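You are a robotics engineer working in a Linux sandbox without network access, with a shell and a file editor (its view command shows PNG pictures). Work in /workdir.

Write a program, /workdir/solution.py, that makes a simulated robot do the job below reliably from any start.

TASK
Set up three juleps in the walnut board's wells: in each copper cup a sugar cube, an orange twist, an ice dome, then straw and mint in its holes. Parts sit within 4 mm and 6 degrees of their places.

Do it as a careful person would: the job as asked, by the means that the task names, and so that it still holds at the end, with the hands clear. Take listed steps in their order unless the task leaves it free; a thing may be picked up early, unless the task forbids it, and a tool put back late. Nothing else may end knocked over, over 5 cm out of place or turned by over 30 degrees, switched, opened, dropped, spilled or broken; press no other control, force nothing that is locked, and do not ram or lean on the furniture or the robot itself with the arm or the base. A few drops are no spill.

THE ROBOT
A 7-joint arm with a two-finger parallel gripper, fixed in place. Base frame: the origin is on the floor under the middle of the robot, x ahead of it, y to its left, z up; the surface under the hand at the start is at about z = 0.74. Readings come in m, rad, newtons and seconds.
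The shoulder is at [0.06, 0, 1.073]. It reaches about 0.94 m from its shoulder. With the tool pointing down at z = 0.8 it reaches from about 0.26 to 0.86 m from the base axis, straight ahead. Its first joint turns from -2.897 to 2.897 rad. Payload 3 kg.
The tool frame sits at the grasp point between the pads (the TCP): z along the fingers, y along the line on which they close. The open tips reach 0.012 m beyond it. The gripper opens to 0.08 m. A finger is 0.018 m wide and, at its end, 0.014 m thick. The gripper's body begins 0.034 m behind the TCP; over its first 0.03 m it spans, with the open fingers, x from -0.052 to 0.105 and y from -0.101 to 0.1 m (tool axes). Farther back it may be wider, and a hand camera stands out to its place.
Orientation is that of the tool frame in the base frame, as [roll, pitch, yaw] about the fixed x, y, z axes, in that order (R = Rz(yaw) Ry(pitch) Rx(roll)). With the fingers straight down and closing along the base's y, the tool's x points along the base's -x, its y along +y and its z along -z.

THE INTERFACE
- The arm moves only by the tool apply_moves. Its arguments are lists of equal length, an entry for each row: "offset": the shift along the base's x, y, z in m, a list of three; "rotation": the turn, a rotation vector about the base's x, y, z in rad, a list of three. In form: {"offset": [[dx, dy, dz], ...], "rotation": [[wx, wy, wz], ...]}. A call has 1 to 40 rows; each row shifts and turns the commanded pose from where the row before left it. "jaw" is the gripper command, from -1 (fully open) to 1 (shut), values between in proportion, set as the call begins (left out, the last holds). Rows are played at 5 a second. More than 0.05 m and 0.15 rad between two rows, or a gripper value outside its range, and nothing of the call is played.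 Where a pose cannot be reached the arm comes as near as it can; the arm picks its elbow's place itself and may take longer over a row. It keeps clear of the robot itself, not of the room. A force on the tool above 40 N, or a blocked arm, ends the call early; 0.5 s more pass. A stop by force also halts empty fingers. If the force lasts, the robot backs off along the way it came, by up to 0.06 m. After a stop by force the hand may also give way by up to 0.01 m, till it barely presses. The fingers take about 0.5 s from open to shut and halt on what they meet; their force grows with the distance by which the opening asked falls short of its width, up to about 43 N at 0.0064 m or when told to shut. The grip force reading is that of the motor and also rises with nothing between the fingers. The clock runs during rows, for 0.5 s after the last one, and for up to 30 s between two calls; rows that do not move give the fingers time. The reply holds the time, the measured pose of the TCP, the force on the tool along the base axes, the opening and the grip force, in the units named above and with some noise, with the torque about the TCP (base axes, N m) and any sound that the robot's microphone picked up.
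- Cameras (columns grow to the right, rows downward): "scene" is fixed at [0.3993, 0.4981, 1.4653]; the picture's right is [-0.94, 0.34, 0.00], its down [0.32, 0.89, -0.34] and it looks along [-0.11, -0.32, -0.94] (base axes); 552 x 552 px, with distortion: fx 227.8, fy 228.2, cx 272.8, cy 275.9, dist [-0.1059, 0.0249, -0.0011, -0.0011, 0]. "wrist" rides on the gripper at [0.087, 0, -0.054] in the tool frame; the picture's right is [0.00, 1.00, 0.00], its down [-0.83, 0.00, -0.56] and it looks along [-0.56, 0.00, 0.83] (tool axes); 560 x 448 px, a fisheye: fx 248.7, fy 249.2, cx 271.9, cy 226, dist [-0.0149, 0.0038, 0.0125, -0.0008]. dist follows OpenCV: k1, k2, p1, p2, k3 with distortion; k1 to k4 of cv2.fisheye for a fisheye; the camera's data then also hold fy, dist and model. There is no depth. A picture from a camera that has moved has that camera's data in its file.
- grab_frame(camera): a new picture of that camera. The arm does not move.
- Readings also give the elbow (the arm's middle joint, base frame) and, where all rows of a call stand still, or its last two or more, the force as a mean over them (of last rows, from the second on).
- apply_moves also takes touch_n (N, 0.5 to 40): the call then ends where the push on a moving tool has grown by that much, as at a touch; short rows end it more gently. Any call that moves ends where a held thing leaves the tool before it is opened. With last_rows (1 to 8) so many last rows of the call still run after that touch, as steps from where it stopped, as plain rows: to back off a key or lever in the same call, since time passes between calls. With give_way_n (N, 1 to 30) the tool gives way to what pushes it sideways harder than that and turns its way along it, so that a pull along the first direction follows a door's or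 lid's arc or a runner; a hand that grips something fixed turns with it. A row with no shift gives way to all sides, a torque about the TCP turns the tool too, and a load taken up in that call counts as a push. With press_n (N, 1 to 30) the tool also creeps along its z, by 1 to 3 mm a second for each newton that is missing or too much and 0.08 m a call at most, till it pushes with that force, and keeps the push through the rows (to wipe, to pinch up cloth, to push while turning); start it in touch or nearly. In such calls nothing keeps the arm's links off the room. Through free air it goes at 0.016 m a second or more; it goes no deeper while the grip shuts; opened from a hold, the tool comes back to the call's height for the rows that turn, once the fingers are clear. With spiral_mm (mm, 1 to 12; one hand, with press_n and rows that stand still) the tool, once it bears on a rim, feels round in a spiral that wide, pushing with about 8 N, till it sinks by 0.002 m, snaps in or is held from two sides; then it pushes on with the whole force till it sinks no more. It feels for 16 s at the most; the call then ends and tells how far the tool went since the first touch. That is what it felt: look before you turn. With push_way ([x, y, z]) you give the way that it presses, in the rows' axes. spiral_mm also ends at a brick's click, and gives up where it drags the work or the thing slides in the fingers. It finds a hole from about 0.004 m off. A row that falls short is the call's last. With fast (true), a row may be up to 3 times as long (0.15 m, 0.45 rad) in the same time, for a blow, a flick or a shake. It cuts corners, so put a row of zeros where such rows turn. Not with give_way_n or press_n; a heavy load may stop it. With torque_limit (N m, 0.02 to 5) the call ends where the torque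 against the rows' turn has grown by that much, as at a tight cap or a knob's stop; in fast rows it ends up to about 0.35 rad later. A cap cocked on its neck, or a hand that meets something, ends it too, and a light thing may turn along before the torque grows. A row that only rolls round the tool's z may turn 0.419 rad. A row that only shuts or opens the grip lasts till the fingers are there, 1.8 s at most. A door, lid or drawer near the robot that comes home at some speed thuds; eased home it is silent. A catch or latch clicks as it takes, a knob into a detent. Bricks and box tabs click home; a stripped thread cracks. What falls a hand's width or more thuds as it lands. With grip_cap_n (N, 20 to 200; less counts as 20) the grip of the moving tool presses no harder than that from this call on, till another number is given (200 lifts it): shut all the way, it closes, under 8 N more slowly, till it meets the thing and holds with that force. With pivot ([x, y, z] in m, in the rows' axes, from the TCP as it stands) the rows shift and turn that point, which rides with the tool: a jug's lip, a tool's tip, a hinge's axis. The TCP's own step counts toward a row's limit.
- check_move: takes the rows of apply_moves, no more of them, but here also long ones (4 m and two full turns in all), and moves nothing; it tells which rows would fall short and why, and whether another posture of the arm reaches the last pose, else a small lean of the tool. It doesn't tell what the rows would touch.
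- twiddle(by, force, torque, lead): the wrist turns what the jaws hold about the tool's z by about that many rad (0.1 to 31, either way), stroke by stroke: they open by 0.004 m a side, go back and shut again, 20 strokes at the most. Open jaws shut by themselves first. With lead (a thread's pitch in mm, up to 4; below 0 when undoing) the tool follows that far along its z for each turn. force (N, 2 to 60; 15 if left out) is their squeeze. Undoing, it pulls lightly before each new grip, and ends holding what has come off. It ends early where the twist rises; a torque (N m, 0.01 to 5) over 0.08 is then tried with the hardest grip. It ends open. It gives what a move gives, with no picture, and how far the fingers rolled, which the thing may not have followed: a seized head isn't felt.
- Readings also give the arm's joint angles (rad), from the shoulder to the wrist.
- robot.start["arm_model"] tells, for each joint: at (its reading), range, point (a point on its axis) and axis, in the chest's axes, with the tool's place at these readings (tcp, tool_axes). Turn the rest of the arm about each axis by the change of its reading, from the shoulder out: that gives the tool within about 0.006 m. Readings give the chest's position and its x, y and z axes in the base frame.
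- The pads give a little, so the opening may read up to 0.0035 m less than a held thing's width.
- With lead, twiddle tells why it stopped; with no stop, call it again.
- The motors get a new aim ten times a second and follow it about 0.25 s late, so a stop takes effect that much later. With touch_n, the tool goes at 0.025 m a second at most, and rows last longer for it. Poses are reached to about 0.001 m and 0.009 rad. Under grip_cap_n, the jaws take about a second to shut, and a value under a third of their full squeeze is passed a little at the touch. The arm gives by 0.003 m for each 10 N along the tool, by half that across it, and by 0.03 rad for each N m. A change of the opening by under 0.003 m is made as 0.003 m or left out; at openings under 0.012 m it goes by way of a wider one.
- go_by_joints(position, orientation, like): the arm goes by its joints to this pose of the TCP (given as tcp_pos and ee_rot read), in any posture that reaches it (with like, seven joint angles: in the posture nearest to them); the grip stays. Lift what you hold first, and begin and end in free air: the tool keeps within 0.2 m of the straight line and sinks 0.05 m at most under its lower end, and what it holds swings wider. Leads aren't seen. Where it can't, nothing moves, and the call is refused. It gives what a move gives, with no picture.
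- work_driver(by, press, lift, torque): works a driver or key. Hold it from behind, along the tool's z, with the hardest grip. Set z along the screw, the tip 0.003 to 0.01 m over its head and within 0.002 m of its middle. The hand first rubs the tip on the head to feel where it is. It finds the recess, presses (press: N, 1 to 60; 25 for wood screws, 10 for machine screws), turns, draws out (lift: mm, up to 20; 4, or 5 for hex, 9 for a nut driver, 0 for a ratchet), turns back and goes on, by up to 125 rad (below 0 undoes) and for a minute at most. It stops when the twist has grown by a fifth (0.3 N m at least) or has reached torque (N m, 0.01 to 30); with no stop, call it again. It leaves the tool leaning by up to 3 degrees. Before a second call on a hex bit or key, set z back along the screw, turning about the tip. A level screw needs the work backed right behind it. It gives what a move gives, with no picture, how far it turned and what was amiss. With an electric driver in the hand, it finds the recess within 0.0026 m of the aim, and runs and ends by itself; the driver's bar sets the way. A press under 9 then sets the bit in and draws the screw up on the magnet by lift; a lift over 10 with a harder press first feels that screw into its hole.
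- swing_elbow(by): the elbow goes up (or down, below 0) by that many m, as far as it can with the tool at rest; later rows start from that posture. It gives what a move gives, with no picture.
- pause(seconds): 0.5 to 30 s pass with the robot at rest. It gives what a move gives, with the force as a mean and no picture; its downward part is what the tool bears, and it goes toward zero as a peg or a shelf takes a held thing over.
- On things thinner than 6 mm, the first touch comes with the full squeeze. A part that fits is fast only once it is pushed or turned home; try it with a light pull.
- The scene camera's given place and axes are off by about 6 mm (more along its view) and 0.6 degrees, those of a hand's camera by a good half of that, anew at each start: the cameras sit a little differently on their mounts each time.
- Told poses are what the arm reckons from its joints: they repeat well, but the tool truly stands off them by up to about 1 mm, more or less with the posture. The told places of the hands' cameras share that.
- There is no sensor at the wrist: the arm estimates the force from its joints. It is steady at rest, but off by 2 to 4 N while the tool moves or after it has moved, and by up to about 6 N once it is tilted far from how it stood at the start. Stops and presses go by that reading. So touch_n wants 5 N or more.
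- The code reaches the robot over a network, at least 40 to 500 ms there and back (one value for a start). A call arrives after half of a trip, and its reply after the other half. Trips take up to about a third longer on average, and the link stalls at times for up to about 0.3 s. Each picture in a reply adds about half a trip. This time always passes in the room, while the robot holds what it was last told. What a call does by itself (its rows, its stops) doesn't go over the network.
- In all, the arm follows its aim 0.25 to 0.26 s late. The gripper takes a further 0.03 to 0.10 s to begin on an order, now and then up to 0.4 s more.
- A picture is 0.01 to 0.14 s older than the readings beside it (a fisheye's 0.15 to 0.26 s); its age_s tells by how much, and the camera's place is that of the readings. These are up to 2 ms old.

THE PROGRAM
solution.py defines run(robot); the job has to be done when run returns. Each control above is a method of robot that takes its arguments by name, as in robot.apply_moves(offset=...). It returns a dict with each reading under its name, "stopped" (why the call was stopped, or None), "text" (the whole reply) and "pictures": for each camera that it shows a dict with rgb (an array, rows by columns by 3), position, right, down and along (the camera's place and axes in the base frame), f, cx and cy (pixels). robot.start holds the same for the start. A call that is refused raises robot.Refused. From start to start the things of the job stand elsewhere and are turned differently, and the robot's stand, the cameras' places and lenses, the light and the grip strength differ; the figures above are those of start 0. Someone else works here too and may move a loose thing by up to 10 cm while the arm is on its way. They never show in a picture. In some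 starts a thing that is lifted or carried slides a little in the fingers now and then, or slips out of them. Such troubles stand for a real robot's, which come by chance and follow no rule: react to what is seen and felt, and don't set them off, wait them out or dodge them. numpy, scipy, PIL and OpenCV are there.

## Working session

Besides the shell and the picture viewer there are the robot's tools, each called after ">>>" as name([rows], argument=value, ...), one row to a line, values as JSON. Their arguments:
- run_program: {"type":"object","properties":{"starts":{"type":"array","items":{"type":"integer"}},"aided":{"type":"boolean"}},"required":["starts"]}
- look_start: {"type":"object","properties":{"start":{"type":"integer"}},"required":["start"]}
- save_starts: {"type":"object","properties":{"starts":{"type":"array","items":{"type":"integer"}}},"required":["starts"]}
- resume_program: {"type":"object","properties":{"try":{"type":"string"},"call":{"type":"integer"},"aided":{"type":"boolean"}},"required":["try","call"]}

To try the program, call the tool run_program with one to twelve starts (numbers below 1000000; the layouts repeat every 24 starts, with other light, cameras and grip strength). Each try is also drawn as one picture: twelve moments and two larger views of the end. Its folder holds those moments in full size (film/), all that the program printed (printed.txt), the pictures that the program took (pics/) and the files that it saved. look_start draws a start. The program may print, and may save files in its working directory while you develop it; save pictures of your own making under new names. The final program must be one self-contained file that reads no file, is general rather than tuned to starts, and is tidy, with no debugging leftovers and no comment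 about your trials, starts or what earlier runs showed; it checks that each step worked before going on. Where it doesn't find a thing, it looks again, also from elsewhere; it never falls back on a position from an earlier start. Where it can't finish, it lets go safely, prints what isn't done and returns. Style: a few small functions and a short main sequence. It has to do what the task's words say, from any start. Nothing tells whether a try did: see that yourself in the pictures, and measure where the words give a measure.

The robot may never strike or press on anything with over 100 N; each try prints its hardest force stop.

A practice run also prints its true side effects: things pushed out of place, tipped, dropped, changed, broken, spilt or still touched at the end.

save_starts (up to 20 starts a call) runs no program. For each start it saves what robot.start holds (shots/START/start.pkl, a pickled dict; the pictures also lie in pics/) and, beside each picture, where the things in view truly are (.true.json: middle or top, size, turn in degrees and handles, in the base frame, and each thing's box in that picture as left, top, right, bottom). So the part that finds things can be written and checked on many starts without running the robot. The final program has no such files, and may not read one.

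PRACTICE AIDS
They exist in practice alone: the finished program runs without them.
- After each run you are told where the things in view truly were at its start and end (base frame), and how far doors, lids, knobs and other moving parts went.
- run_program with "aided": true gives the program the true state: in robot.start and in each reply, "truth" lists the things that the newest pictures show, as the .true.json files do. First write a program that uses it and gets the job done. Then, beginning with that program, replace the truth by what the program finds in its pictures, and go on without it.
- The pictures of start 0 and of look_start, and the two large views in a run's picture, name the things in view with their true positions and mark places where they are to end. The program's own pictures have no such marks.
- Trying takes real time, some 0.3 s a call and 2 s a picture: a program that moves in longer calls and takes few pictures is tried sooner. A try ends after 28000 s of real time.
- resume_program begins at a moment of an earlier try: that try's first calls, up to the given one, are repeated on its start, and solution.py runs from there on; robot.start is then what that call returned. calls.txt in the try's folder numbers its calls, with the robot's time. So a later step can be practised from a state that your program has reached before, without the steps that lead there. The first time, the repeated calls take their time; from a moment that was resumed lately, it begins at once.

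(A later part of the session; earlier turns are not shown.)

```bash
cd /workdir; cat src/c_pic.py src/e_find.py
```

```text
# ------------------------------------------------------------------ pictures

def told_axes(data):
    """A camera's right, down and along, as rows."""
    return Rotation.from_matrix([data["right"], data["down"], data["along"]]).as_matrix()


class Picture:
    """A picture of the hand camera, with the mapping between its pixels and the room."""

    def __init__(self, data, tool, width, mount, white):
        self.rgb, white = np.asarray(data["rgb"], np.uint8), np.float32(white)
        tones = np.log(cv2.GaussianBlur(np.float32(self.rgb), (0, 0), 0.6) / white + 0.04)
        self.layers = np.float16([(self.rgb / white).mean(2), tones.mean(2),
                                  tones[..., 0] - tones[..., 1], tones[..., 2] - tones[..., 1]])
        self.tool, self.width = tool, width
        self.told_place, self.told_axes = np.array(data["position"], float), told_axes(data)
        self.K = np.array([[data["f"], 0, data["cx"]], [0, data["fy"], data["cy"]], [0, 0, 1.0]])
        self.dist = np.array(data["dist"], float)
        self.remount(mount)
        self.free = self.free_pixels()

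    gray = property(lambda self: np.float32(self.layers[0]))
    light = property(lambda self: np.float32(self.layers[1]))
    red = property(lambda self: np.float32(self.layers[2]))
    blue = property(lambda self: np.float32(self.layers[3]))

    def remount(self, mount):
        """Applies the camera's measured offset from its told place: a turn and a shift in its own axes."""
        self.axes = turn(mount[:3]) @ self.told_axes
        self.place = self.told_place + mount[3:] @ self.told_axes

    def pixels(self, points):
        v = (np.asarray(points, np.float32) - np.float32(self.place)) @ np.float32(self.axes.T)
        r = np.hypot(v[..., 0], v[..., 1]) + 1e-9
        a = np.arctan2(r, v[..., 2])
        a2, k = a * a, np.float32(self.dist)
        scale = a * (1 + a2 * (k[0] + a2 * (k[1] + a2 * (k[2] + a2 * k[3])))) / r
        scale = np.where(a < 1.4, scale, 10 / r)
        return v[..., :2] * scale[..., None] * np.float32(self.K.diagonal()[:2]) + np.float32(self.K[:2, 2])

    def own_rays(self, pixels):
        flat = cv2.fisheye.undistortPoints(np.array(pixels, float).reshape(-1, 1, 2), self.K, self.dist)
        return unit(np.c_[flat.reshape(-1, 2), np.ones(len(flat))]).reshape(np.shape(pixels)[:-1] + (3,))

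    def rays(self, pixels):
        return self.own_rays(pixels) @ self.axes

    def on_level(self, pixels, z):
        rays = self.rays(pixels)
        return self.place + rays * (z - self.place[2]) / np.minimum(rays[..., 2:], -1e-3)

    def cover(self, mask, points):
        """Clears the pixels behind a convex body."""
        outline = cv2.convexHull(np.round(self.pixels(np.asarray(points))).astype(np.int32))
        cv2.fillConvexPoly(mask, outline, 0)

    def free_pixels(self):
        """The pixels that show the room: inside the lens circle and not hidden by the hand."""
        rows, columns = np.indices(self.rgb.shape[:2])
        radius = np.hypot(columns - self.K[0, 2], rows - self.K[1, 2])
        mask = (radius < 1.08 * self.K[0, 0]).astype(np.uint8)
        edge = self.pixels(self.tool([[0.021, y, -0.030] for y in np.linspace(-0.14, 0.14, 29)]))
        mask[rows > np.interp(columns, edge[:, 0], edge[:, 1])] = 0
        for side in (-1, 1):
            for part in ([(0.014, -0.002, 0.016), (-0.012, -0.002, 0.018)],
                         [(-0.004, -0.002, 0.016), (-0.024, 0.002, 0.028), (-0.036, 0.002, 0.028)]):
                self.cover(mask, self.tool([[x, side * (self.width / 2 + y), z] for z, *ys in part
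                                                 for y in ys for x in (-0.012, 0.012)]))
        mask[[0, -1]] = mask[:, [0, -1]] = 0
        return mask

    def view_of(self, points):
        """Where the points show, and how much this picture counts there."""
        pixels, offset = self.pixels(points), np.float32(self.place) - np.asarray(points, np.float32)
        square = (offset ** 2).sum(-1)
        return pixels, self.at(self.free, pixels) * np.maximum(offset[..., 2], 0.0) ** 2 / square ** 2

    @staticmethod
    def at(image, pixels):
        flat = pixels.reshape(-1, 2).astype(np.float32)
        padded = np.resize(flat, (-(-len(flat) // 256), 256, 2))
        values = cv2.remap(image, padded, None, cv2.INTER_LINEAR)
        return values.reshape((-1,) + image.shape[2:])[:len(flat)].reshape(pixels.shape[:-1] + image.shape[2:])


class Grid:
    """Square cells over a patch of the counter."""

    def __init__(self, middle, reach, cell):
        self.cell = cell
        self.size = 2 * int(round(reach / cell)) + 1
        self.corner = np.array(middle[:2]) - cell * (self.size // 2)

    def points(self, z):
        rows, columns = np.indices((self.size, self.size))
        return np.float32(self.place(np.stack([columns, rows], -1), z))

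    def place(self, cells, z):
        flat = self.corner + np.asarray(cells) * self.cell
        return np.concatenate([flat, np.broadcast_to(z, flat.shape[:-1])[..., None]], -1)

    def cells(self, points):
        return (np.asarray(points)[..., :2] - self.corner) / self.cell

    def round(self, middle, radius):
        """Tells which cells lie near a place."""
        return np.float32(np.linalg.norm(self.points(0.0)[..., :2] - middle[:2], axis=-1) < radius)

    def mean(self, image, inside, reach, yaw=0.0):
        """The mean of an image round each cell, over the offsets x, y (turned by yaw) where inside(x, y) holds."""
        count = int(reach / self.cell) + 1
        y, x = np.mgrid[-count:count + 1, -count:count + 1] * self.cell
        mask = inside(np.cos(yaw) * x + np.sin(yaw) * y, np.cos(yaw) * y - np.sin(yaw) * x).astype(np.float32)
        return cv2.filter2D(image, -1, mask / mask.sum())

    def ring(self, image, inner, outer):
        return self.mean(image, lambda x, y: (np.hypot(x, y) >= inner) & (np.hypot(x, y) <= outer), outer)

    def box(self, image, yaw, length, width):
        return self.mean(image, lambda x, y: (abs(x) <= length) & (abs(y) <= width), np.hypot(length, width), yaw)

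    def best(self, score, yaws, z):
        """The top value, place and yaw of a score that depends on a yaw."""
        (_, top, _, cell), yaw = max(((cv2.minMaxLoc(score(yaw)), yaw) for yaw in yaws), key=lambda found: found[0][1])
        return top, self.place(cell, z), yaw

    def peaks(self, score, least, spacing, z, most=12):
        """The places of a score's local maxima, the highest first."""
        top = ndimage.maximum_filter(score, int(2 * spacing / self.cell) + 1)
        cells = np.argwhere((score >= top) & (score > least))
        places = []
        for cell in cells[np.argsort(-score[tuple(cells.T)])][:20 * most]:
            if all(apart(self.place(cell[::-1], z), other) > spacing for other in places):
                places.append(self.place(cell[::-1], z))
        return places[:most]


def blend(pictures, layers, points):
    """The mean over the pictures of what their layers show at the points."""
    total = weights = 0.0
    for picture, layer in zip(pictures, layers):
        pixels, weight = picture.view_of(points)
        weight = weight[..., None] if layer.ndim == 3 else weight
        total, weights = total + picture.at(layer, pixels) * weight, weights + weight
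    return np.float32(total / (weights + 1e-3))


# ------------------------------------------------------------------ finding things by their edges

def steepest(profiles, span):
    """Where each profile rises most steeply, and by how much per metre."""
    slope = ndimage.gaussian_filter1d(profiles, 1.5, order=1, mode="nearest") / (span[1] - span[0])
    rows, best = np.arange(len(slope)), np.clip(slope.argmax(1), 1, len(span) - 2)
    before, top, after = slope[rows, best - 1], slope[rows, best], slope[rows, best + 1]
    shift = np.clip(0.5 * (before - after) / np.minimum(before - 2 * top + after, -1e-9), -1, 1)
    return span[best] + shift * (span[1] - span[0]), top


def fit_outline(pictures, outline, guess, slack, reaches=(0.005, 0.0025), shows=None, shade=lambda p: p.gray):
    """Fits an outline's figures to dark-to-bright edges; tells the share of the outline that was met.

    outline(figures) gives level edges as points, each with the direction to its brighter side.
    """
    figures = guess = np.array(guess, float)
    slack = np.array(slack)
    for reach in reaches:
        points, normals = outline(figures)
        span, marks = np.linspace(-reach, reach, 21), []
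        for picture in pictures:
            pixels, weight = picture.view_of(points[:, None] + span[:, None] * normals[:, None])
            offset, rise = steepest(picture.at(shade(picture), pixels), span)
            weight = weight.min(1) * (shows(picture, points, normals) if shows else 1.0)
            marks += [np.c_[np.arange(len(points)), np.tile(picture.place, (len(points), 1)),
                            points + offset[:, None] * normals, weight, rise][weight > 0]]
        marks = np.vstack(marks)
        if len(marks) < 12:
            return guess, 0.0
        index, lens, spot, clear = marks[:, 0].astype(int), marks[:, 1:4], marks[:, 4:7], ramp(marks[:, 8], 4, 20)
        weight = marks[:, 7] / marks[:, 7].max()

        def gaps(figures):
            points, normals = (part[index] for part in outline(figures))
            met = lens + (spot - lens) * ((points[:, 2] - lens[:, 2]) / (spot[:, 2] - lens[:, 2]))[:, None]
            return ((met - points) * normals).sum(1) / 0.0005

        def misfit(figures):
            gap = gaps(figures)
            return np.r_[np.sqrt(weight * clear) * gap / (1 + gap ** 2) ** 0.35, (figures - guess) / slack]

        figures = least_squares(misfit, figures, x_scale=slack, max_nfev=30).x
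    return figures, np.average(clear * (np.abs(gaps(figures)) < 2), weights=weight)


def rectangle(half_length, half_width, step):
    """Points round a rectangle, short of its corners, with their outward directions."""
    points, normals = [], []
    for side in (-1, 1):
        for t in np.linspace(-0.75, 0.75, max(int(1.5 * half_length / step), 5)):
            points.append([t * half_length, side * half_width, 0.0])
            normals.append([0.0, side, 0.0])
        for t in np.linspace(-0.75, 0.75, max(int(1.5 * half_width / step), 5)):
            points.append([side * half_length, t * half_width, 0.0])
            normals.append([side, 0.0, 0.0])
    return np.array(points), np.array(normals)


def far_side(picture, points, normals):
    """Tells which edges of a top face stand free against what lies behind them."""
    return ((points - picture.place) * normals).sum(1) > 0.0


def fit_board(pictures, middle, yaw):
    points, normals = rectangle(*BOARD_SIZE[:2], 0.004)
    sides, ways = len(points), circle(36)
    points = np.vstack([points] + [ways * WELL_RADIUS + [k * WELL_PITCH, 0, 0] for k in (-1, 0, 1)])
    normals = np.vstack([normals, ways, ways, ways])
    well = np.arange(len(points)) >= sides

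    def outline(f):
        grown = points + normals * np.where(well, f[4], f[3])[:, None]
        return grown @ turn(f[2] * UP).T + [f[0], f[1], COUNTER + BOARD_SIZE[2]], normals @ turn(f[2] * UP).T

    f, share = fit_outline(pictures, outline, [*middle[:2], yaw, 0, 0], [0.01, 0.01, 0.1, 1e-4, 1e-4],
                           (0.008, 0.004, 0.0025), lambda *edge: far_side(*edge) | well)
    return Part(BOARD, at_height(f, COUNTER), f[2], quality=share)


def find_boards(pictures, middle, reach):
    grid, (length, width, height) = Grid(middle, reach + BOARD_SIZE[0], 0.003), BOARD_SIZE
    walnut = blend(pictures, (ramp(p.red, 0.07, 0.15) * ramp(p.light, -0.15, -0.35) * ramp(p.blue, -0.42, -0.28)
                              for p in pictures), grid.points(COUNTER + height))
    score, middle, yaw = grid.best(
        lambda yaw: 3 * grid.box(walnut, yaw, length, width) - 2 * grid.box(walnut, yaw, length + 0.01, width + 0.01),
        np.radians(np.arange(0, 180, 2)), COUNTER)
    return sure([fit_board(pictures, middle, yaw)] if score > 0.6 else [], 0.35)


def sure(parts, least):
    """The parts that were seen well enough, the best first, each once."""
    kept = []
    for part in sorted(parts, key=lambda part: -part.quality):
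        if part.quality >= least and all(np.linalg.norm(part.middle - other.middle) > 0.008 for other in kept):
            kept.append(part)
    return kept


def fit_cup(pictures, rim):
    ways = circle(48)
    f, share = fit_outline(pictures, lambda f: (f[:3] + ways * f[3], ways), [*rim, CUP_MOUTH],
                           [0.01, 0.01, 0.002, 0.0003])
    return Part(CUP, f[:3] - CUP_HEIGHT * UP, quality=share)


def find_cups(pictures, middle, reach, floor=COUNTER):
    grid = Grid(middle, reach + 0.035, 0.002)
    inside = blend(pictures, (ramp(p.light, -0.7, -1.4) * ramp(p.red - p.blue, 0.0, 0.2) for p in pictures),
                   grid.points(floor + CUP_HEIGHT))
    score = grid.ring(inside, 0.019, 0.026) - grid.ring(inside, 0.030, 0.035)
    return sure([fit_cup(pictures, rim) for rim in grid.peaks(score, 0.3, 0.03, floor + CUP_HEIGHT)], 0.5)


def fit_near_arc(picture, middle, radius, reach, shade):
    """The middle of a level circle whose side towards the camera shows, and the share of that side that was met."""
    ways = circle(72)
    ways = ways[ways @ unit(at_height(picture.place - middle, 0.0)) > 0.35]
    f, share = fit_outline([picture], lambda f: (at_height(f, middle[2]) + ways * f[2], ways), [*middle[:2], radius],
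                           [0.01, 0.01, 0.0001], (reach, 0.004, 0.0025), shade=shade)
    return at_height(f, middle[2]), share


def fit_held_cup(picture, pose):
    """The cup that hangs from the fingers about at this pose, measured by the edge of its foot against marble."""
    foot, share = fit_near_arc(picture, pose.p, CUP_FOOT, 0.014, lambda p: 0.5 * ramp(p.red - p.blue, 0.45, 0.05))
    return hung(CUP, pose, foot, pose(CUP.grip * UP), share)


def fit_cup_and_well(picture, pose, seat):
    """The cup that hangs just over a well, and the seat in that well, by the dark gap that shows between them."""
    foot, share = fit_near_arc(picture, pose.p, CUP_FOOT, 0.005, lambda p: np.float32(p.rgb @ [-2, 0, 1]) / 250)
    mouth, clear = fit_near_arc(picture, seat(WELL_DEPTH * UP), WELL_RADIUS, 0.005, lambda p: 0.5 * p.light)
    return hung(CUP, pose, foot, pose(CUP.grip * UP), min(share, clear)), Pose(mouth - WELL_DEPTH * UP, seat.R)


def hung(kind, pose, foot, upper, quality):
    """A part turned from a pose, no more than it takes to have its axis run from foot through upper."""
    part = Part(kind, foot, quality=quality)
    part.pose = Pose(foot, turn(swing(pose.R[:, 2], upper - foot)) @ pose.R)
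    return part


def fit_dome(pictures, middle, yaw):
    ways, side = np.tile(circle(20), (2, 1)), np.repeat([-1.0, 1.0], 20)
    slope = np.outer(0.45 * side * ways[:, 0], UP)

    def outline(f):
        points = np.outer(side * HOLE_OFFSET, [1, 0, 0]) + (ways - slope) * f[4]
        return points @ turn(f[3] * UP).T + f[:3], ways @ turn(f[3] * UP).T

    f, share = fit_outline(pictures, outline, [*middle, yaw, HOLE_RADIUS], [0.005, 0.005, 0.002, 0.3, 0.0003],
                           (0.003, 0.002))
    return Part(DOME, f[:3] - HOLE_HEIGHT * UP, f[3], quality=share)


def find_domes(pictures, middle, reach, floor=COUNTER + FLOOR):
    grid, z = Grid(middle, reach + 0.022, 0.0012), floor + HOLE_HEIGHT
    gray, cool = cv2.split(blend(pictures, (np.dstack([p.gray, p.blue - p.red]) for p in pictures), grid.points(z)))
    around = grid.ring(gray, 0.006, 0.009)
    score = (1 - grid.ring(gray, 0.0, 0.0035) / (around + 0.05)) * ramp(around, 0.35, 0.6)
    holes = grid.peaks(score * ramp(grid.ring(cool, 0.006, 0.009), 0.02, 0.1), 0.15, 0.006, z)
    return sure([fit_dome(pictures, (a + b) / 2, bearing(b - a)) for i, a in enumerate(holes) for b in holes[:i]
                 if abs(apart(a, b) - 2 * HOLE_OFFSET) < 0.004], 0.7)


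def fit_cube(pictures, top, reach=0.005, shade=lambda p: p.gray):
    grid, half = Grid(top, reach + 0.015, 0.0005), CUBE_SIDE / 2
    gray, near = blend(pictures, map(shade, pictures), grid.points(top[2])), grid.round(top, reach)
    _, top, yaw = grid.best(lambda yaw: grid.box(gray, yaw, half, half) - grid.box(gray, yaw, 0.01, 0.01) + near,
                            np.radians(np.arange(0, 90, 5)), top[2])
    points, normals = rectangle(half, half, 0.001)

    def outline(f):
        return (points + normals * f[4]) @ turn(f[3] * UP).T + f[:3], -normals @ turn(f[3] * UP).T

    f, share = fit_outline(pictures, outline, [*top, yaw, 0.0], [0.003, 0.003, 0.0005, 0.2, 0.0003], (0.002, 0.0015),
                           lambda picture, points, normals: np.where(far_side(picture, points, -normals), 1.0, 0.3),
                           shade)
    return Part(CUBE, f[:3] - CUBE_SIDE * UP, f[3], quality=share)


def find_cubes(pictures, middle, reach, floor=COUNTER + FLOOR):
    grid = Grid(middle, reach + 0.017, 0.0012)
    white = blend(pictures, (np.minimum(p.gray, 1.1) * ramp(p.red - p.blue, 0.3, 0.15) for p in pictures),
                  grid.points(floor + CUBE_SIDE))
    score = grid.ring(white, 0.0, 0.006) - grid.ring(white, 0.012, 0.017)
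    return sure([fit_cube(pictures, top) for top in grid.peaks(score, 0.25, 0.008, floor + CUBE_SIDE)], 0.72)


def peel(picture):
    return ramp(picture.red, 0.15, 0.4) * ramp(picture.blue, -0.15, -0.5)


def fit_twist(pictures, top, shade=lambda p: peel(p) * np.minimum(p.gray / 0.5, 1.2), cup=None):
    """A twist by the two turns of its peel. They look the same from either end."""
    grid = Grid(top, 0.022, 0.0005)
    orange = blend(pictures, map(shade, pictures), grid.points(top[2])) * (grid.round(cup.foot, 0.022) if cup else 1)
    near = grid.round(top, 0.006)

    def bands(x, y):
        return (abs(y) < 0.0075) & (abs(abs(x + 0.21 * y) - 0.005) < 0.0042)

    def beside(x, y):
        return (abs(y) < 0.011) & (abs(x + 0.21 * y) < 0.013) & ~bands(x, y)

    score, top, yaw = grid.best(
        lambda yaw: grid.mean(orange, bands, 0.015, yaw) - grid.mean(orange, beside, 0.019, yaw) + near,
        np.radians(np.arange(0, 180, 2)), top[2])
    return Part(TWIST, top - TWIST_TOP * UP, yaw, quality=score - 1)


def find_twists(pictures, middle, reach, floor=COUNTER + FLOOR):
    grid = Grid(middle, reach + 0.018, 0.0012)
    orange = blend(pictures, map(peel, pictures), grid.points(floor + TWIST_TOP))
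    score = grid.ring(orange, 0.0, 0.007) - 1.5 * grid.ring(orange, 0.014, 0.018)
    return sure([fit_twist(pictures, top) for top in grid.peaks(score, 0.5, 0.008, floor + TWIST_TOP)], 0.45)


def fit_in_cup(kind, pictures, cup, seat):
    """The cube or twist on a cup's floor, where shade and copper dull its colours."""
    if kind is CUBE:
        return fit_cube(pictures, cup.pose((FLOOR + CUBE_SIDE) * UP), 0.017, lambda p: 0.5 * ramp(p.red, 0.4, 0.0))
    return fit_twist(pictures, seat(TWIST_TOP * UP), lambda p: ramp(-p.blue - 0.3 * p.red, 0.1, 0.3), cup)
```

```bash
cd /workdir; cat src/f_stick.py; cat exp/log.py; cat mk.sh lg.sh lr.sh; cat dev.py; cat t60.py
```

```text
# ------------------------------------------------------------------ finding straws and stalks

def leaf(picture):
    return ramp(np.minimum(-1.5 * picture.red - 0.6 * picture.blue, -0.9 * picture.blue + 0.05), 0.08, 0.32)


def soot(picture):
    return ramp(picture.light, -0.6, -1.3) * ramp(picture.red, 0.3, 0.15)


def thin(layer):
    """What is left of a layer without its broad patches."""
    return cv2.morphologyEx(layer, cv2.MORPH_TOPHAT, cv2.getStructuringElement(cv2.MORPH_ELLIPSE, (19, 19)))


def agreed_points(pictures, layers, middle, reach):
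    """Points in the room on which the marked pixels of several pictures agree."""
    rng, cloud, levels = np.random.default_rng(0), [], COUNTER + np.arange(0.001, 0.14, 0.002)
    wide = [cv2.dilate(layer, np.ones((2, 2))) for layer in layers]
    for picture, layer in zip(pictures, layers):
        smooth = cv2.GaussianBlur(layer, (0, 0), 1.5)
        crest = (smooth >= cv2.dilate(smooth, np.ones((1, 3)))) | (smooth >= cv2.dilate(smooth, np.ones((3, 1))))
        pixels = np.argwhere(crest & (layer > 0.5) & (picture.free > 0))[:, ::-1]
        if len(pixels):
            ground = picture.on_level(pixels, COUNTER + 0.03)
            pixels = pixels[np.maximum(np.abs(ground - middle)[:, :2].max(1) - reach,
                                       np.linalg.norm(ground - picture.place, axis=1) - 0.5) < 0.03]
        if len(pixels):
            pixels = rng.permutation(pixels)[:700]
            rays = picture.rays(pixels)[:, None]
            points = picture.place + rays * (levels[:, None] - picture.place[2]) / rays[..., 2:]
            others = [k for k, other in enumerate(pictures) if other is not picture]
            support = blend([pictures[k] for k in others], [wide[k] for k in others], points)
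            cloud.append(points[np.arange(len(points)), support.argmax(1)][support.max(1) > 0.45])
    return np.vstack(cloud + [np.zeros((0, 3))])


def straight_runs(cloud, most=8):
    """Stretches of a stick's length that a cloud covers well, as their middle and direction."""
    rng, runs, cloud = np.random.default_rng(0), [], thinned(cloud, 0.002)
    while len(cloud) > 10 and len(runs) < most:
        best = (0, None)
        for a in cloud[rng.integers(len(cloud), size=150)]:
            near = cloud[np.linalg.norm(cloud - a, axis=1) < 0.1] - a
            ways = unit(rng.permutation(near[np.linalg.norm(near, axis=1) > 0.03])[:30])
            along = ways @ near.T
            close = (near ** 2).sum(1) - along ** 2 < 0.0025 ** 2
            for k in np.argsort(-close.sum(1))[:6]:
                covered = len(np.unique(np.round(along[k, close[k]] / 0.004)))
                if covered > best[0]:
                    best = (covered, near[close[k]] + a)
        if best[0] < 9:
            break
        middle = best[1].mean(0)
        way = np.linalg.svd(best[1] - middle, full_matrices=False)[2][0]
        runs.append((middle, way))
        along = (cloud - middle) @ way
        cloud = cloud[(np.linalg.norm(cloud - middle - np.outer(along, way), axis=1) > 0.007) | (abs(along) > 0.1)]
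    return runs


def fit_line(pictures, layers, start, end, radius):
    """Fits a stretch of a stick to the stripes that it makes in the pictures; tells the share that was met."""
    share = 0.0
    for reach in (0.005, 0.003):
        way, steps = unit(end - start), np.linspace(0, 1, 24)[:, None]
        points, span, marks = start + steps * (end - start), np.arange(-40, 41) * (reach + 2 * radius) / 40, []
        stripe = np.where(np.abs(span) < radius, 1.0, -1.0)[np.abs(span) < 2 * radius]
        for picture, layer in zip(pictures, layers):
            across = unit(np.cross(way, points - picture.place))
            pixels, weight = picture.view_of(points[:, None] + span[:, None] * across[:, None])
            slant = np.linalg.norm(np.cross(way, unit(points - picture.place)), axis=1)
            match = ndimage.correlate1d(picture.at(layer, pixels), 2 * stripe / len(stripe), mode="nearest")
            match[:, np.abs(span) > reach] = -1.0
            crest = np.maximum(match - 0.7 * match.max(1, keepdims=True), 0.0) + 1e-9
            spot = points + across * (crest @ span / crest.sum(1))[:, None]
            normal = unit(np.cross(way, spot - picture.place))
            marks.append(np.c_[steps, normal, (normal * spot).sum(1), weight.min(1) * slant ** 2, match.max(1)])
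        marks = np.vstack(marks)
        step, normal, level = marks[:, :1], marks[:, 1:4], marks[:, 4]
        weight, clear = marks[:, 5] / (marks[:, 5].max() + 1e-9), ramp(marks[:, 6], 0.15, 0.45)
        rows = np.c_[(1 - step) * normal, step * normal]
        ends = prior = np.r_[start, end]
        for _ in range(8):
            gap = (rows @ ends - level) / 0.0006
            trust = weight * clear / (1 + gap ** 2)
            ends = prior + np.linalg.solve((rows.T * trust) @ rows + 0.01 * np.eye(6), (rows.T * trust) @ (level - rows @ prior))
        start, end = ends[:3], ends[3:]
        share = (weight * clear * (np.abs(gap) < 2)).sum() / (weight.sum() + 1e-9)
    return start, end, share


def line_end(pictures, layers, guess, way, reach):
    """Where a stripe that runs along way stops, near the guess, and how sharply."""
    span = np.arange(-reach, reach, 0.0004)
    profile = blend(pictures, layers, guess + np.outer(span, way))
    drop = -ndimage.gaussian_filter1d(profile, 5.0, order=1, mode="nearest")
    return guess + span[drop.argmax()] * way, drop.max() * 12.5


def fit_mint(pictures, middle, way):
    """The stalk whose stem runs through middle."""
    layers, span = [leaf(p) for p in pictures], np.arange(-0.11, 0.11, 0.002)
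    line = middle + np.outer(span, way)
    green = [ramp(-1.5 * p.red - 0.6 * p.blue, 0.12, 0.3) for p in pictures]
    bulk = ndimage.gaussian_filter1d(blend(pictures, green, line[:, None] + ring_round(way, 0.007)).mean(1), 2.5)
    core, options = blend(pictures, layers, line), []
    for side in (1, -1):
        behind = side * (span[:, None] - span)
        stem = (behind > 0.015) & (behind < CROWN)
        score = np.minimum(bulk, 0.6) + 0.2 * bulk + (stem * (core - bulk)).sum(1) / 47
        options.append((score.max(), side, score.argmax()))
    _, side, at = max(options)
    low, high, share = fit_line(pictures, layers, line[at] - 0.1 * side * way, line[at] - 0.022 * side * way, STEM_RADIUS)
    way = unit(high - low)
    foot, sharp = line_end(pictures, layers, low - 0.011 * way, -way, 0.008)
    if sharp < 0.3:
        foot = low + (0.1 - CROWN) * way
    return Part(MINT, foot, bearing(way), way, quality=share * (bulk[at] > 0.3))


def find_mint(pictures, middle, reach):
    cloud = agreed_points(pictures, [thin(leaf(p)) for p in pictures], middle, reach + 0.06)
    return sure([fit_mint(pictures, *run) for run in straight_runs(cloud)], 0.42)


def fit_straw(pictures, middle, way):
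    """The straw that runs through middle, measured from its upper end."""
    layers, way = [soot(p) for p in pictures], way * np.sign(way[2] + 1e-9)
    low, high, _ = fit_line(pictures, layers, middle - 0.025 * way, middle + 0.025 * way, STRAW_RADIUS)
    way = unit(high - low)
    line = (low + high) / 2 + np.outer(np.arange(-0.02, 0.11, 0.002), way)
    stripe = blend(pictures, layers, line) - blend(pictures, layers, line[:, None] + ring_round(way, 0.009)).mean(1)
    top = line[np.argmax(np.cumsum(stripe - 0.25))]
    low, high, share = fit_line(pictures, layers, top - 0.08 * way, top - 0.008 * way, STRAW_RADIUS)
    way = unit(high - low)
    top, _ = line_end(pictures, layers, high + 0.008 * way, way, 0.012)
    foot = top - STICK * way
    if way[2] > 0.95 and abs(foot[2] - COUNTER - 0.012) < 0.014:
        return Part(STRAW, foot + (COUNTER + 0.006 - foot[2]) * way, way=way, quality=share)
    return Part(STRAW, foot, way=way, quality=0.0)


def find_straws(pictures, middle, reach):
    cloud = agreed_points(pictures, [thin(soot(p)) for p in pictures], middle, reach)
    return sure([fit_straw(pictures, *run) for run in straight_runs(cloud)], 0.6)


def stain(kind, picture):
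    return leaf(picture) if kind is MINT else soot(picture)


def fit_planted(kind, pictures, seat):
    """The straw or stalk that stands in a dome's hole."""
    layers = [stain(kind, picture) for picture in pictures]
    rises = np.linspace(0.006, 0.034 if kind is MINT else 0.062, 8)[:, None]
    trials = np.stack(np.meshgrid(*[np.linspace(-1, 1, count) for count in (7, 7, 1, 13, 13, 1)]), -1).reshape(-1, 1, 6)
    lines = seat + HOLE_DEPTH * UP + trials[..., :3] * [0.0045, 0.0045, 0] + rises * (UP + trials[..., 3:] * [0.16, 0.16, 0])
    line = lines[blend(pictures, [cv2.GaussianBlur(layer, (0, 0), 2) for layer in layers], lines).mean(1).argmax()]
    low, high, share = fit_line(pictures, layers, line[0], line[-1], kind.outline[0][1])
    way = unit(high - low)
    return Part(kind, low + way * (seat[2] - low[2]) / way[2], way=way, quality=share)


def fit_held(picture, kind, pose):
    """The straw or stalk that hangs from the fingers about at this pose, measured by its free end."""
    layers, radius = [stain(kind, picture)], kind.outline[0][1]
    length = pose.inverse()(picture.tool.p)[2]
    low, high, share = fit_line([picture], layers, pose(0.008 * UP), pose((length - 0.03) * UP), radius)
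    way = unit(high - low)
    end, sharp = line_end([picture], layers, low - 0.008 * way, -way, 0.025)
    lens = picture.place + radius * unit(np.cross(way, np.cross(end - picture.place, way)))
    top, ray = high + 0.03 * way - lens, unit(end - picture.place)
    foot = lens + ray * (ray @ top + np.sqrt(max((ray @ top) ** 2 - top @ top + length ** 2, 0.0)))
    return hung(kind, pose, foot, lens + top, share * (sharp > 0.3))


def still_shows(picture, part):
    """Tells whether a picture from just over a part shows it where it is thought to be."""
    kind = part.kind
    if kind in (STRAW, MINT):
        line = part.pose(np.outer(np.linspace(0.06, 0.115, 12), UP))
        return blend([picture], [cv2.dilate(stain(kind, picture), np.ones((7, 7)))], line).mean() > 0.5
    if part.way[2] < 0.9:
        return True
    seen, least = {CUP: lambda: (fit_cup([picture], part.pose(CUP_HEIGHT * UP)), 0.55),
                   DOME: lambda: (fit_dome([picture], part.pose(HOLE_HEIGHT * UP), part.yaw), 0.6),
                   CUBE: lambda: (fit_cube([picture], part.pose(CUBE_SIDE * UP)), 0.6),
                   TWIST: lambda: (fit_twist([picture], part.pose(TWIST_TOP * UP)), 0.35)}[kind]()
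    return seen.quality > least and apart(seen.foot, part.foot) < 0.004


FINDERS = {BOARD.name: find_boards, CUP.name: find_cups, CUBE.name: find_cubes, TWIST.name: find_twists,
           DOME.name: find_domes, STRAW.name: find_straws, MINT.name: find_mint}


def find(kind, pictures, middle, reach, **where):
    """The things of a kind that the pictures show within reach of a place, the best seen first."""
    return [part for part in FINDERS[kind.name](pictures, middle, reach, **where) if apart(part.middle, middle) < reach]


# ---------------------------------------------------------------- development log
import pickle, sys, traceback, time
np.set_printoptions(linewidth=200, suppress=True, precision=1)
LOG = dict(frames=[], events=[], calls=[], tag=[], truth={})
_out = open('log.txt', 'w')
def say(*a):
    _print('%4d %6.1f' % (len(LOG['calls']), LOG['calls'][-1]['time_s'] if LOG['calls'] else 0), *a, file=_out, flush=True)
_print = print
def print(*a):
    say('PRINT', *a)
NAMES = {'copper cup': 'cup', 'sugar cube': 'cube', 'orange twist': 'twist', 'ice dome': 'dome', 'straw': 'straw', 'mint stalk': 'mint', 'walnut board': 'board'}
def true_of(part, at=None):
    at = part.middle if at is None else at
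    T = [t for t in LOG.get('T', []) if NAMES[part.kind.name] in t['name'] and 'block' not in t['name']]
    return min(T, key=lambda t: np.linalg.norm(t['centre'] - at), default=None)
def versus(part):
    t = true_of(part)
    if t is None: return 'no truth'
    return 'true-est %s yaw %.0f tilt %d' % ((t['centre'] - part.middle) * 1e3, np.degrees(wrap(np.radians(t['yaw']) - part.yaw, 2 * np.pi / part.kind.turns)), t['tilt'])
class Spy:
    def __init__(s, robot): s.r = robot; s.start = robot.start; s.Refused = robot.Refused
    def __getattr__(s, name):
        f = getattr(s.r, name)
        def call(**k):
            r = f(**k)
            LOG['calls'].append({**{q: r.get(q) for q in ('time_s', 'tcp_pos', 'ee_rot', 'contact_force', 'grip_width', 'finger_force', 'stopped', 'joint angles', 'sound')}, 'name': name, 'tag': '/'.join(LOG['tag'])})
            if r.get('time_s') is None: LOG['calls'][-1]['time_s'] = LOG['calls'][-2]['time_s']
            if name == 'grab_frame': LOG['T'] = r.get('truth', [])
            if r.get('stopped'): say('STOP', '/'.join(LOG['tag']), r['stopped'][:150], r.get('contact_force'), r.get('tcp_pos'))
            if name not in ('grab_frame', 'apply_moves'): say('CALL', name, r['text'][:100].replace('\n', ' '))
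            elif 'short' in r['text']: say('SHORT', '/'.join(LOG['tag']), r['text'][:160].replace('\n', ' '))
            if r.get('sound'): say('SOUND', r['sound'])
            return r
        return call
def traced(name, after=None, owner=None):
    f = getattr(owner, name) if owner else globals()[name]
    def g(*a, **k):
        LOG['tag'].append(name)
        try: r = f(*a, **k)
        finally: LOG['tag'].pop()
        if after: after(r, *a, **k)
        return r
    setattr(owner, name, g) if owner else globals().__setitem__(name, g)
def _frame(r, hand):
    rec = dict(call=len(LOG['calls']), p=hand.pose.p, R=hand.pose.R, width=hand.width, tag='/'.join(LOG['tag']), truth=LOG['T'], step=LOG.get('step'),
               load=hand.load and hand.load.kind.name, held=hand.load and tuple(hand.held), cam={k: v for k, v in r[0].items() if k != 'rgb'})
    LOG['frames'].append(rec); LOG['mount'], LOG['white'] = hand.mount, hand.white
    if hand.load:
        q = Part(hand.load.kind, [0, 0, 0]); q.pose = hand.pose @ hand.held; t = true_of(q)
        if t: say('   held', rec['tag'], 'off', (t['centre'] - q.middle) @ hand.pose.R * 1e3, 'tilt %d/%.0f' % (t['tilt'], np.degrees(np.arccos(min(q.way[2], 1)))), 'yaw %.0f' % np.degrees(wrap(np.radians(t['yaw']) - q.yaw, 2 * np.pi / q.kind.turns)), 'w %.1f f %.1f' % (hand.width * 1e3, hand.squeeze), 'level', turn_vector(q.pose.R @ turn(-q.yaw * UP))[:2] * 1e3 if q.way[2] > 0.99 else '')
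def _inspect(r, counter, kind, well):
    seat = counter.seat(kind, well); q = Part(kind, seat.p, bearing(seat.R[:, 0]))
    say('   inspect', kind.name, well, 'TRUE vs seat:', versus(q), '| seen', r and ('foot %s mid %s yaw %.1f tilt %.1f q %.2f' % ((r.foot - seat.p) @ seat.R * 1e3, (r.middle - q.middle) @ seat.R * 1e3, np.degrees(wrap(r.yaw - q.yaw, 2 * np.pi / kind.turns)), np.degrees(np.arccos(r.way[2])), r.quality)))
    LOG['events'].append(('inspect', len(LOG['frames']), kind.name, well, tuple(seat), true_of(q)))
def _survey(c, hand):
    say('survey mount', hand.mount * 1e3, [(NAMES[k.name], sum(p.kind is k for p in c.loose)) for k in KINDS[1:]], 'board %.0f' % np.degrees(wrap(c.board.yaw - c.far + np.pi / 2)))
    LOG['counter'] = c
traced('frame', _frame, Hand)
traced('survey', _survey)
traced('inspect', _inspect)
traced('look_closely', lambda r, c, part, *a: say('   close', versus(part)))
traced('plan', lambda r, c, part, *a, **k: LOG['tag'][-1:] == ['lay_out'] or say('   plan', part.middle * 1e3, '%.1f' % r[0], '' if r[1] is None else 'tilt %.2f' % np.arccos(-r[1].R[2, 2])), Counter)
traced('look_about', lambda r, c, kind, spot: say('   about', [p.middle * 1e3 for p in c.loose if p.kind is kind]), Counter)
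traced('still_shows', lambda r, *a: r or say('   NOT THERE'))
traced('fit_held_cup', lambda r, pic, pose: say('   fit_cup q %.2f' % r.quality, 'moved', (r.foot - pose.p) @ pic.tool.R * 1e3, versus(r)))
def _level(r, h, axes): say('   level', (h.pose.R[:, 2] - axes[:, 2]) * 1e3, (told_axes(LOG['frames'][-1]['cam']).T @ tool_from_camera(h.sights)[0])[:, 2] * 1e3 - axes[:, 2] * 1e3)
traced('level', _level, Hand)
traced('settle', lambda r, h, goal, *a: say('   settle', (goal.p - (h.pose @ h.held).p)[:2] * 1e3), Hand)
traced('pinch_lightly', lambda r, h, *a: say('   pinch', r, h.width, h.squeeze), Hand)
traced('grip', None, Hand)
traced('fit_held', lambda r, pic, kind, pose: say('   fit_held q %.2f' % r.quality, 'moved', (r.foot - pose.p) @ pic.tool.R * 1e3, versus(r)))
traced('lay_out', lambda r, *a: say('   laid out'))
for _n in ('take', 'fetch', 'set_cup', 'set_dome', 'drop_in', 'thread_in', 'stand_up', 'recover', 'measure_load', 'put_back', 'reseat', 'set_down'): traced(_n)
_fit = fit
def fit(counter, kind, well):
    LOG['step'] = (kind.name, well); say('FIT', kind.name, well); return _fit(counter, kind, well)
_run = run
def run(robot):
    t = time.time()
    try: _run(Spy(robot))
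    except Exception: say(traceback.format_exc()); _print('CRASH')
    say('END real %.0f' % (time.time() - t))
    c = LOG.pop('counter', None)
    if c: LOG.update(middle=c.middle, far=c.far, fixed=c.hand.relief.fixed, counter_map=c.hand.relief.counter, seats={(k.name, w): tuple(c.seat(k, w)) for k in KINDS[1:] for w in range(3) if c.host(k, w)})
    LOG['sights'] = c and c.hand.sights
    LOG['start'] = {k: v for k, v in robot.start.items() if k != 'pictures'}
    pickle.dump(LOG, open('log.pkl', 'wb'))
traced('fit_cup_and_well', lambda r, pic, pose, seat: say('   gap q %.2f' % r[0].quality, 'cup', ((r[0].foot - pose.p) @ pic.tool.R * 1e3)[:2], 'well', ((r[1].p - seat.p) @ pic.tool.R * 1e3)[:2]))
traced('feel_in', lambda r, *a: r or say('   CAUGHT'))
#!/bin/bash
# usage: mk.sh extra.py  -> solution.py = src/* + extra
cat src/*.py "$@" > solution.py
#!/bin/bash
# usage: lg.sh run_dir [from-pattern] [to-pattern]
sed -e 's/stopped in row \([0-9]*\): the force on the tool changed.*as the tool got/touch r\1/; s/; the commanded pose is now the measured one//; s/TRUE vs seat: true-est/T/; s/true-est/t-e/; s/  */ /g; s/\[ /[/g' runs/$1/log.txt | awk '{$2="";print}' | awk '{k=$0; sub(/^[0-9]+ +/,"",k); if(k!=p)print; p=k}' | cut -c1-170
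#!/bin/bash
# usage: lr.sh run from to  (call numbers)
./lg.sh $1 | awk -v a=$2 -v b=$3 '$1>=a && $1<=b' | grep -v -E "CALL swing|settle|  level " | sed -e 's/ level \[.*//; s/thread_in/thr/; s/measure_load/ml/'
import glob,pickle,time,sys
exec(''.join(open(f).read() for f in sorted(glob.glob('/workdir/src/*.py'))))
COUNTER=0.74
def loadset(s,mount=None):
    d=pickle.load(open(f'/workdir/data/s{s}.pkl','rb'))
    if mount is None:
        try: mount=pickle.load(open('/workdir/data/mounts.pkl','rb'))[s]
        except Exception: mount=np.zeros(6)
    white=white_of([v['pic'] for v in d['views']])
    P=[Picture(v['pic'],Pose(v['p'],v['R']),v['width'],mount,white) for v in d['views']]
    return P,d
def truth(d,name): return [t for t in d['truth'] if name in t['name']]
def save(f,im): cv2.imwrite('/workdir/v/'+f,np.clip(im,0,255).astype(np.uint8)[...,::-1] if im.ndim==3 else np.clip(im,0,255).astype(np.uint8))
def tile(ims,cols):
    ims=list(ims)
    while len(ims)%cols: ims.append(np.zeros_like(ims[0]))
    return np.vstack([np.hstack(ims[i:i+cols]) for i in range(0,len(ims),cols)])
np.set_printoptions(linewidth=170,suppress=True,precision=2)
class Run:
    def __init__(s,name):
        s.dir=glob.glob(f'/workdir/runs/{name}*')[0] if '_' not in name else '/workdir/runs/'+name
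        s.L=pickle.load(open(s.dir+'/log.pkl','rb')); s.F=s.L['frames']
        names=sorted(glob.glob(s.dir+'/pics/*_wrist.png'),key=lambda n:int(n.split('/')[-1].split('_')[0]))[1:]
        for f,n in zip(s.F,names): f['file']=n
    def rgb(s,f): return cv2.imread(f['file'])[...,::-1]
    def pic(s,f): return Picture({**f['cam'],'rgb':s.rgb(f)},Pose(f['p'],f['R']),f['width'],s.L['mount'],s.L['white'])
    def sel(s,tag=None,kind=None,well=None): return [f for f in s.F if (tag is None or f['tag']==tag) and (kind is None or f['step'] and kind in f['step'][0]) and (well is None or f['step'] and f['step'][1]==well)]
def label(im,t):
    im=np.ascontiguousarray(im).astype(np.uint8); cv2.putText(im,str(t),(3,13),0,0.45,(255,255,0),1); return im
NM={'cup':CUP,'cube':CUBE,'twist':TWIST,'dome':DOME,'straw':STRAW,'mint':MINT,'board':BOARD}
def true_part(t):
    k=next((k for n,k in NM.items() if n in t['name'] and 'block' not in t['name']),None)
    if k is None: return None
    return Part(k,np.array(t['centre'])-UP*(k.outline[-1][0]/2 if k.outline else 0.011),np.radians(t['yaw']))
def relief_of(r):
    rel=Relief.__new__(Relief); rel.grid=Grid(r.L['middle'],0.8,0.002); rel.fixed=r.L['fixed']; return rel
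import os
def scene(s):
    f=f'/workdir/data/scene{s}.pkl'
    if os.path.exists(f): d=pickle.load(open(f,'rb'))
    else:
        r=Run(sorted(os.path.basename(os.path.dirname(x)) for x in glob.glob(f'/workdir/runs/*_start{s}/log.pkl'))[-1])
        P=[r.pic(f) for f in r.F if not f['step']][-31:]; o,n=r.L['middle'],r.L['far']; mid=o-0.1*heading(n)-0.03*heading(n+np.pi/2)
        parts=[(k.name,f.pose.p,f.pose.R) for k in KINDS for f in find(k,P,mid,0.45)[:3]]
        d=dict(o=o,n=n,parts=parts,points=surfaces(P),plain=plain_marble(P,o),start=r.L['start']); pickle.dump(d,open(f,'wb'))
    parts=[]
    for name,p,R in d['parts']:
        q=Part([k for k in KINDS if k.name==name][0],p); q.pose=Pose(p,R); parts.append(q)
    return d,parts
ALL=[72,73,74,3,100,101,102,103,104,105,106,107,108,109,110,111,16,17,18,19,20,21,22,23]
def sweep_of(s):
    d,parts=scene(s); r=Run(os.path.basename(d['run'])); r.L['mount']=d['mount']
    return [r.pic(f) for f in r.F if f['tag']=='survey'][-31:]
def ortho(P,mid,far,reach,cell,z=COUNTER+0.01):
    n=int(reach/cell); v,u=np.mgrid[-n:n,-n:n]*cell
    pts=np.float32(at_height(mid,z)+u[...,None]*heading(far-np.pi/2)-v[...,None]*heading(far))
    tot=w=0
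    for p in P:
        px,wt=p.view_of(pts); wt=(wt/20)**6
        tot=tot+p.at(np.float32(p.rgb),px)*wt[...,None]; w=w+wt
    return tot/(w[...,None]+1e-20)
from dev import *
class Fake: pass
def setup(s):
    d,parts=scene(s); o,n=d['o'],d['n']; h=Fake(); h.joints=Kinematics(d['start']); h.load=None
    c=Counter(h,o,n); c.board=parts[0].face(n-np.pi/2); c.loose=[p.face(n-np.pi/2) if p.kind in(CUBE,TWIST,DOME) else p for p in parts[1:] if p.kind is not BOARD]
    h.relief=Relief(d['points'],d['plain'],c.things(),o,heading(n)); c.planner=Planner(h.joints,h.relief)
    return c
def put(c,p,kind,w): p.pose=c.seat(kind,w); c.loose.remove(p); c.placed[w][kind]=p; c.refresh()
if __name__=='__main__':
  for s in ALL[int(sys.argv[1])::2]:
    c=setup(s); t=time.time(); txt=''
    for kind in KINDS[1:]:
        txt+=' '+kind.name.split()[-1][:2].upper()
        for w in (2,1,0):
            seat=c.seat(kind,w); L=[p for p in c.loose if p.kind is kind]
            if not L: txt+=' -'; continue
            cost,g,spin,p=min([(*c.plan(p,seat,c.host(kind,w)),p) for p in L],key=lambda x:x[0])
            if kind is MINT and cost>3.5:
                cc,p=min([(c.choose(crown_grasps(p),p)[0],p) for p in L],key=lambda x:x[0]); txt+=' [%.1f/%.1f]'%(cost,cc)
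            else: txt+=' %.1f'%cost
            put(c,p,kind,w)
    print('%2d'%(s%24),txt,flush=True)
```

```bash
cd /workdir; cat t61.py | head -40; cat ed.py; ls v | tail -20
```

```text
from t60 import *
ims=[]
for s in ALL:
    if s%24 not in (0,1,2,3,4,5,6,9,11,12,16,17,18,19,20): continue
    c=setup(s)
    for kind in KINDS[1:6]:
        for w in (2,1,0):
            L=[p for p in c.loose if p.kind is kind]
            if L: put(c,L[0],kind,w)
    for p in [p for p in c.loose if p.kind is MINT and (p.middle-c.middle)@heading(c.far)>-0.05]:
        pl=c.planner.among(c.things(*c.loose)); hand=hand_skin(0.039); O=crown_grasps(p); t=time.time(); cost,g=pl.best(O,0.039); o=g.inverse()(p.pose(CROWN*UP))*1e3; print(s%24,len(O),'%.1f %.0fs'%(cost,time.time()-t),o,'lean %.2f'%np.arccos(-g.R[2,2]),flush=True)
        if cost<4: continue
        mid=p.pose(CROWN*UP); N=150; cell=0.001; v,u=np.mgrid[-N:N,-N:N]*cell
        X,Y=heading(c.far-np.pi/2),heading(c.far)
        H=pl.relief.ceilings[0][pl.relief.cells(mid+u[...,None]*X-v[...,None]*Y)]-COUNTER
        im=np.ascontiguousarray(np.where(H[...,None]>0,cv2.applyColorMap(np.uint8(np.clip(H/0.12*255,0,255)),cv2.COLORMAP_JET)[...,::-1],200).astype(np.uint8))
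        px=lambda q:(int(N+(q-mid)@X/cell),int(N-(q-mid)@Y/cell))
        pts=g(hand); hit=pl.relief.ceilings[0][pl.relief.cells(pts)]>pts[:,2]
        for q in pts[(hand[:,2]>-0.045)][::3]: cv2.circle(im,px(q),0,(0,0,0))
        for q in pts[hit]: cv2.circle(im,px(q),1,(255,0,255))
        cv2.line(im,px(p.foot),px(mid),(0,160,0),2); cv2.circle(im,px(mid),15,(0,160,0),1)
        ims.append(label(im,'%d r%.2f z%.0f c%.1f'%(s%24,apart(mid,c.hand.joints.shoulder),(mid[2]-COUNTER)*1e3,cost)))
save('hard.png',tile(ims,6))
def sub(f,a,b,n=1):
    f='/workdir/src/'+f if '/' not in f else f
    s=open(f).read(); assert a in s,(f,a); open(f,'w').write(s.replace(a,b,n))
def cut(f,a,b,new=''):
    f='/workdir/src/'+f if '/' not in f else f
    s=open(f).read(); i=s.index(a); j=s.index(b,i+1) if b else len(s); open(f,'w').write(s[:i]+new+s[j:])
a.png
b.png
card.pkl
g0.png
g1.png
g2.png
g3.png
hard.png
lay_a.png
lay_b.png
low.png
mm.png
r72.png
r74.png
r78.png
r79.png
tw.png
```

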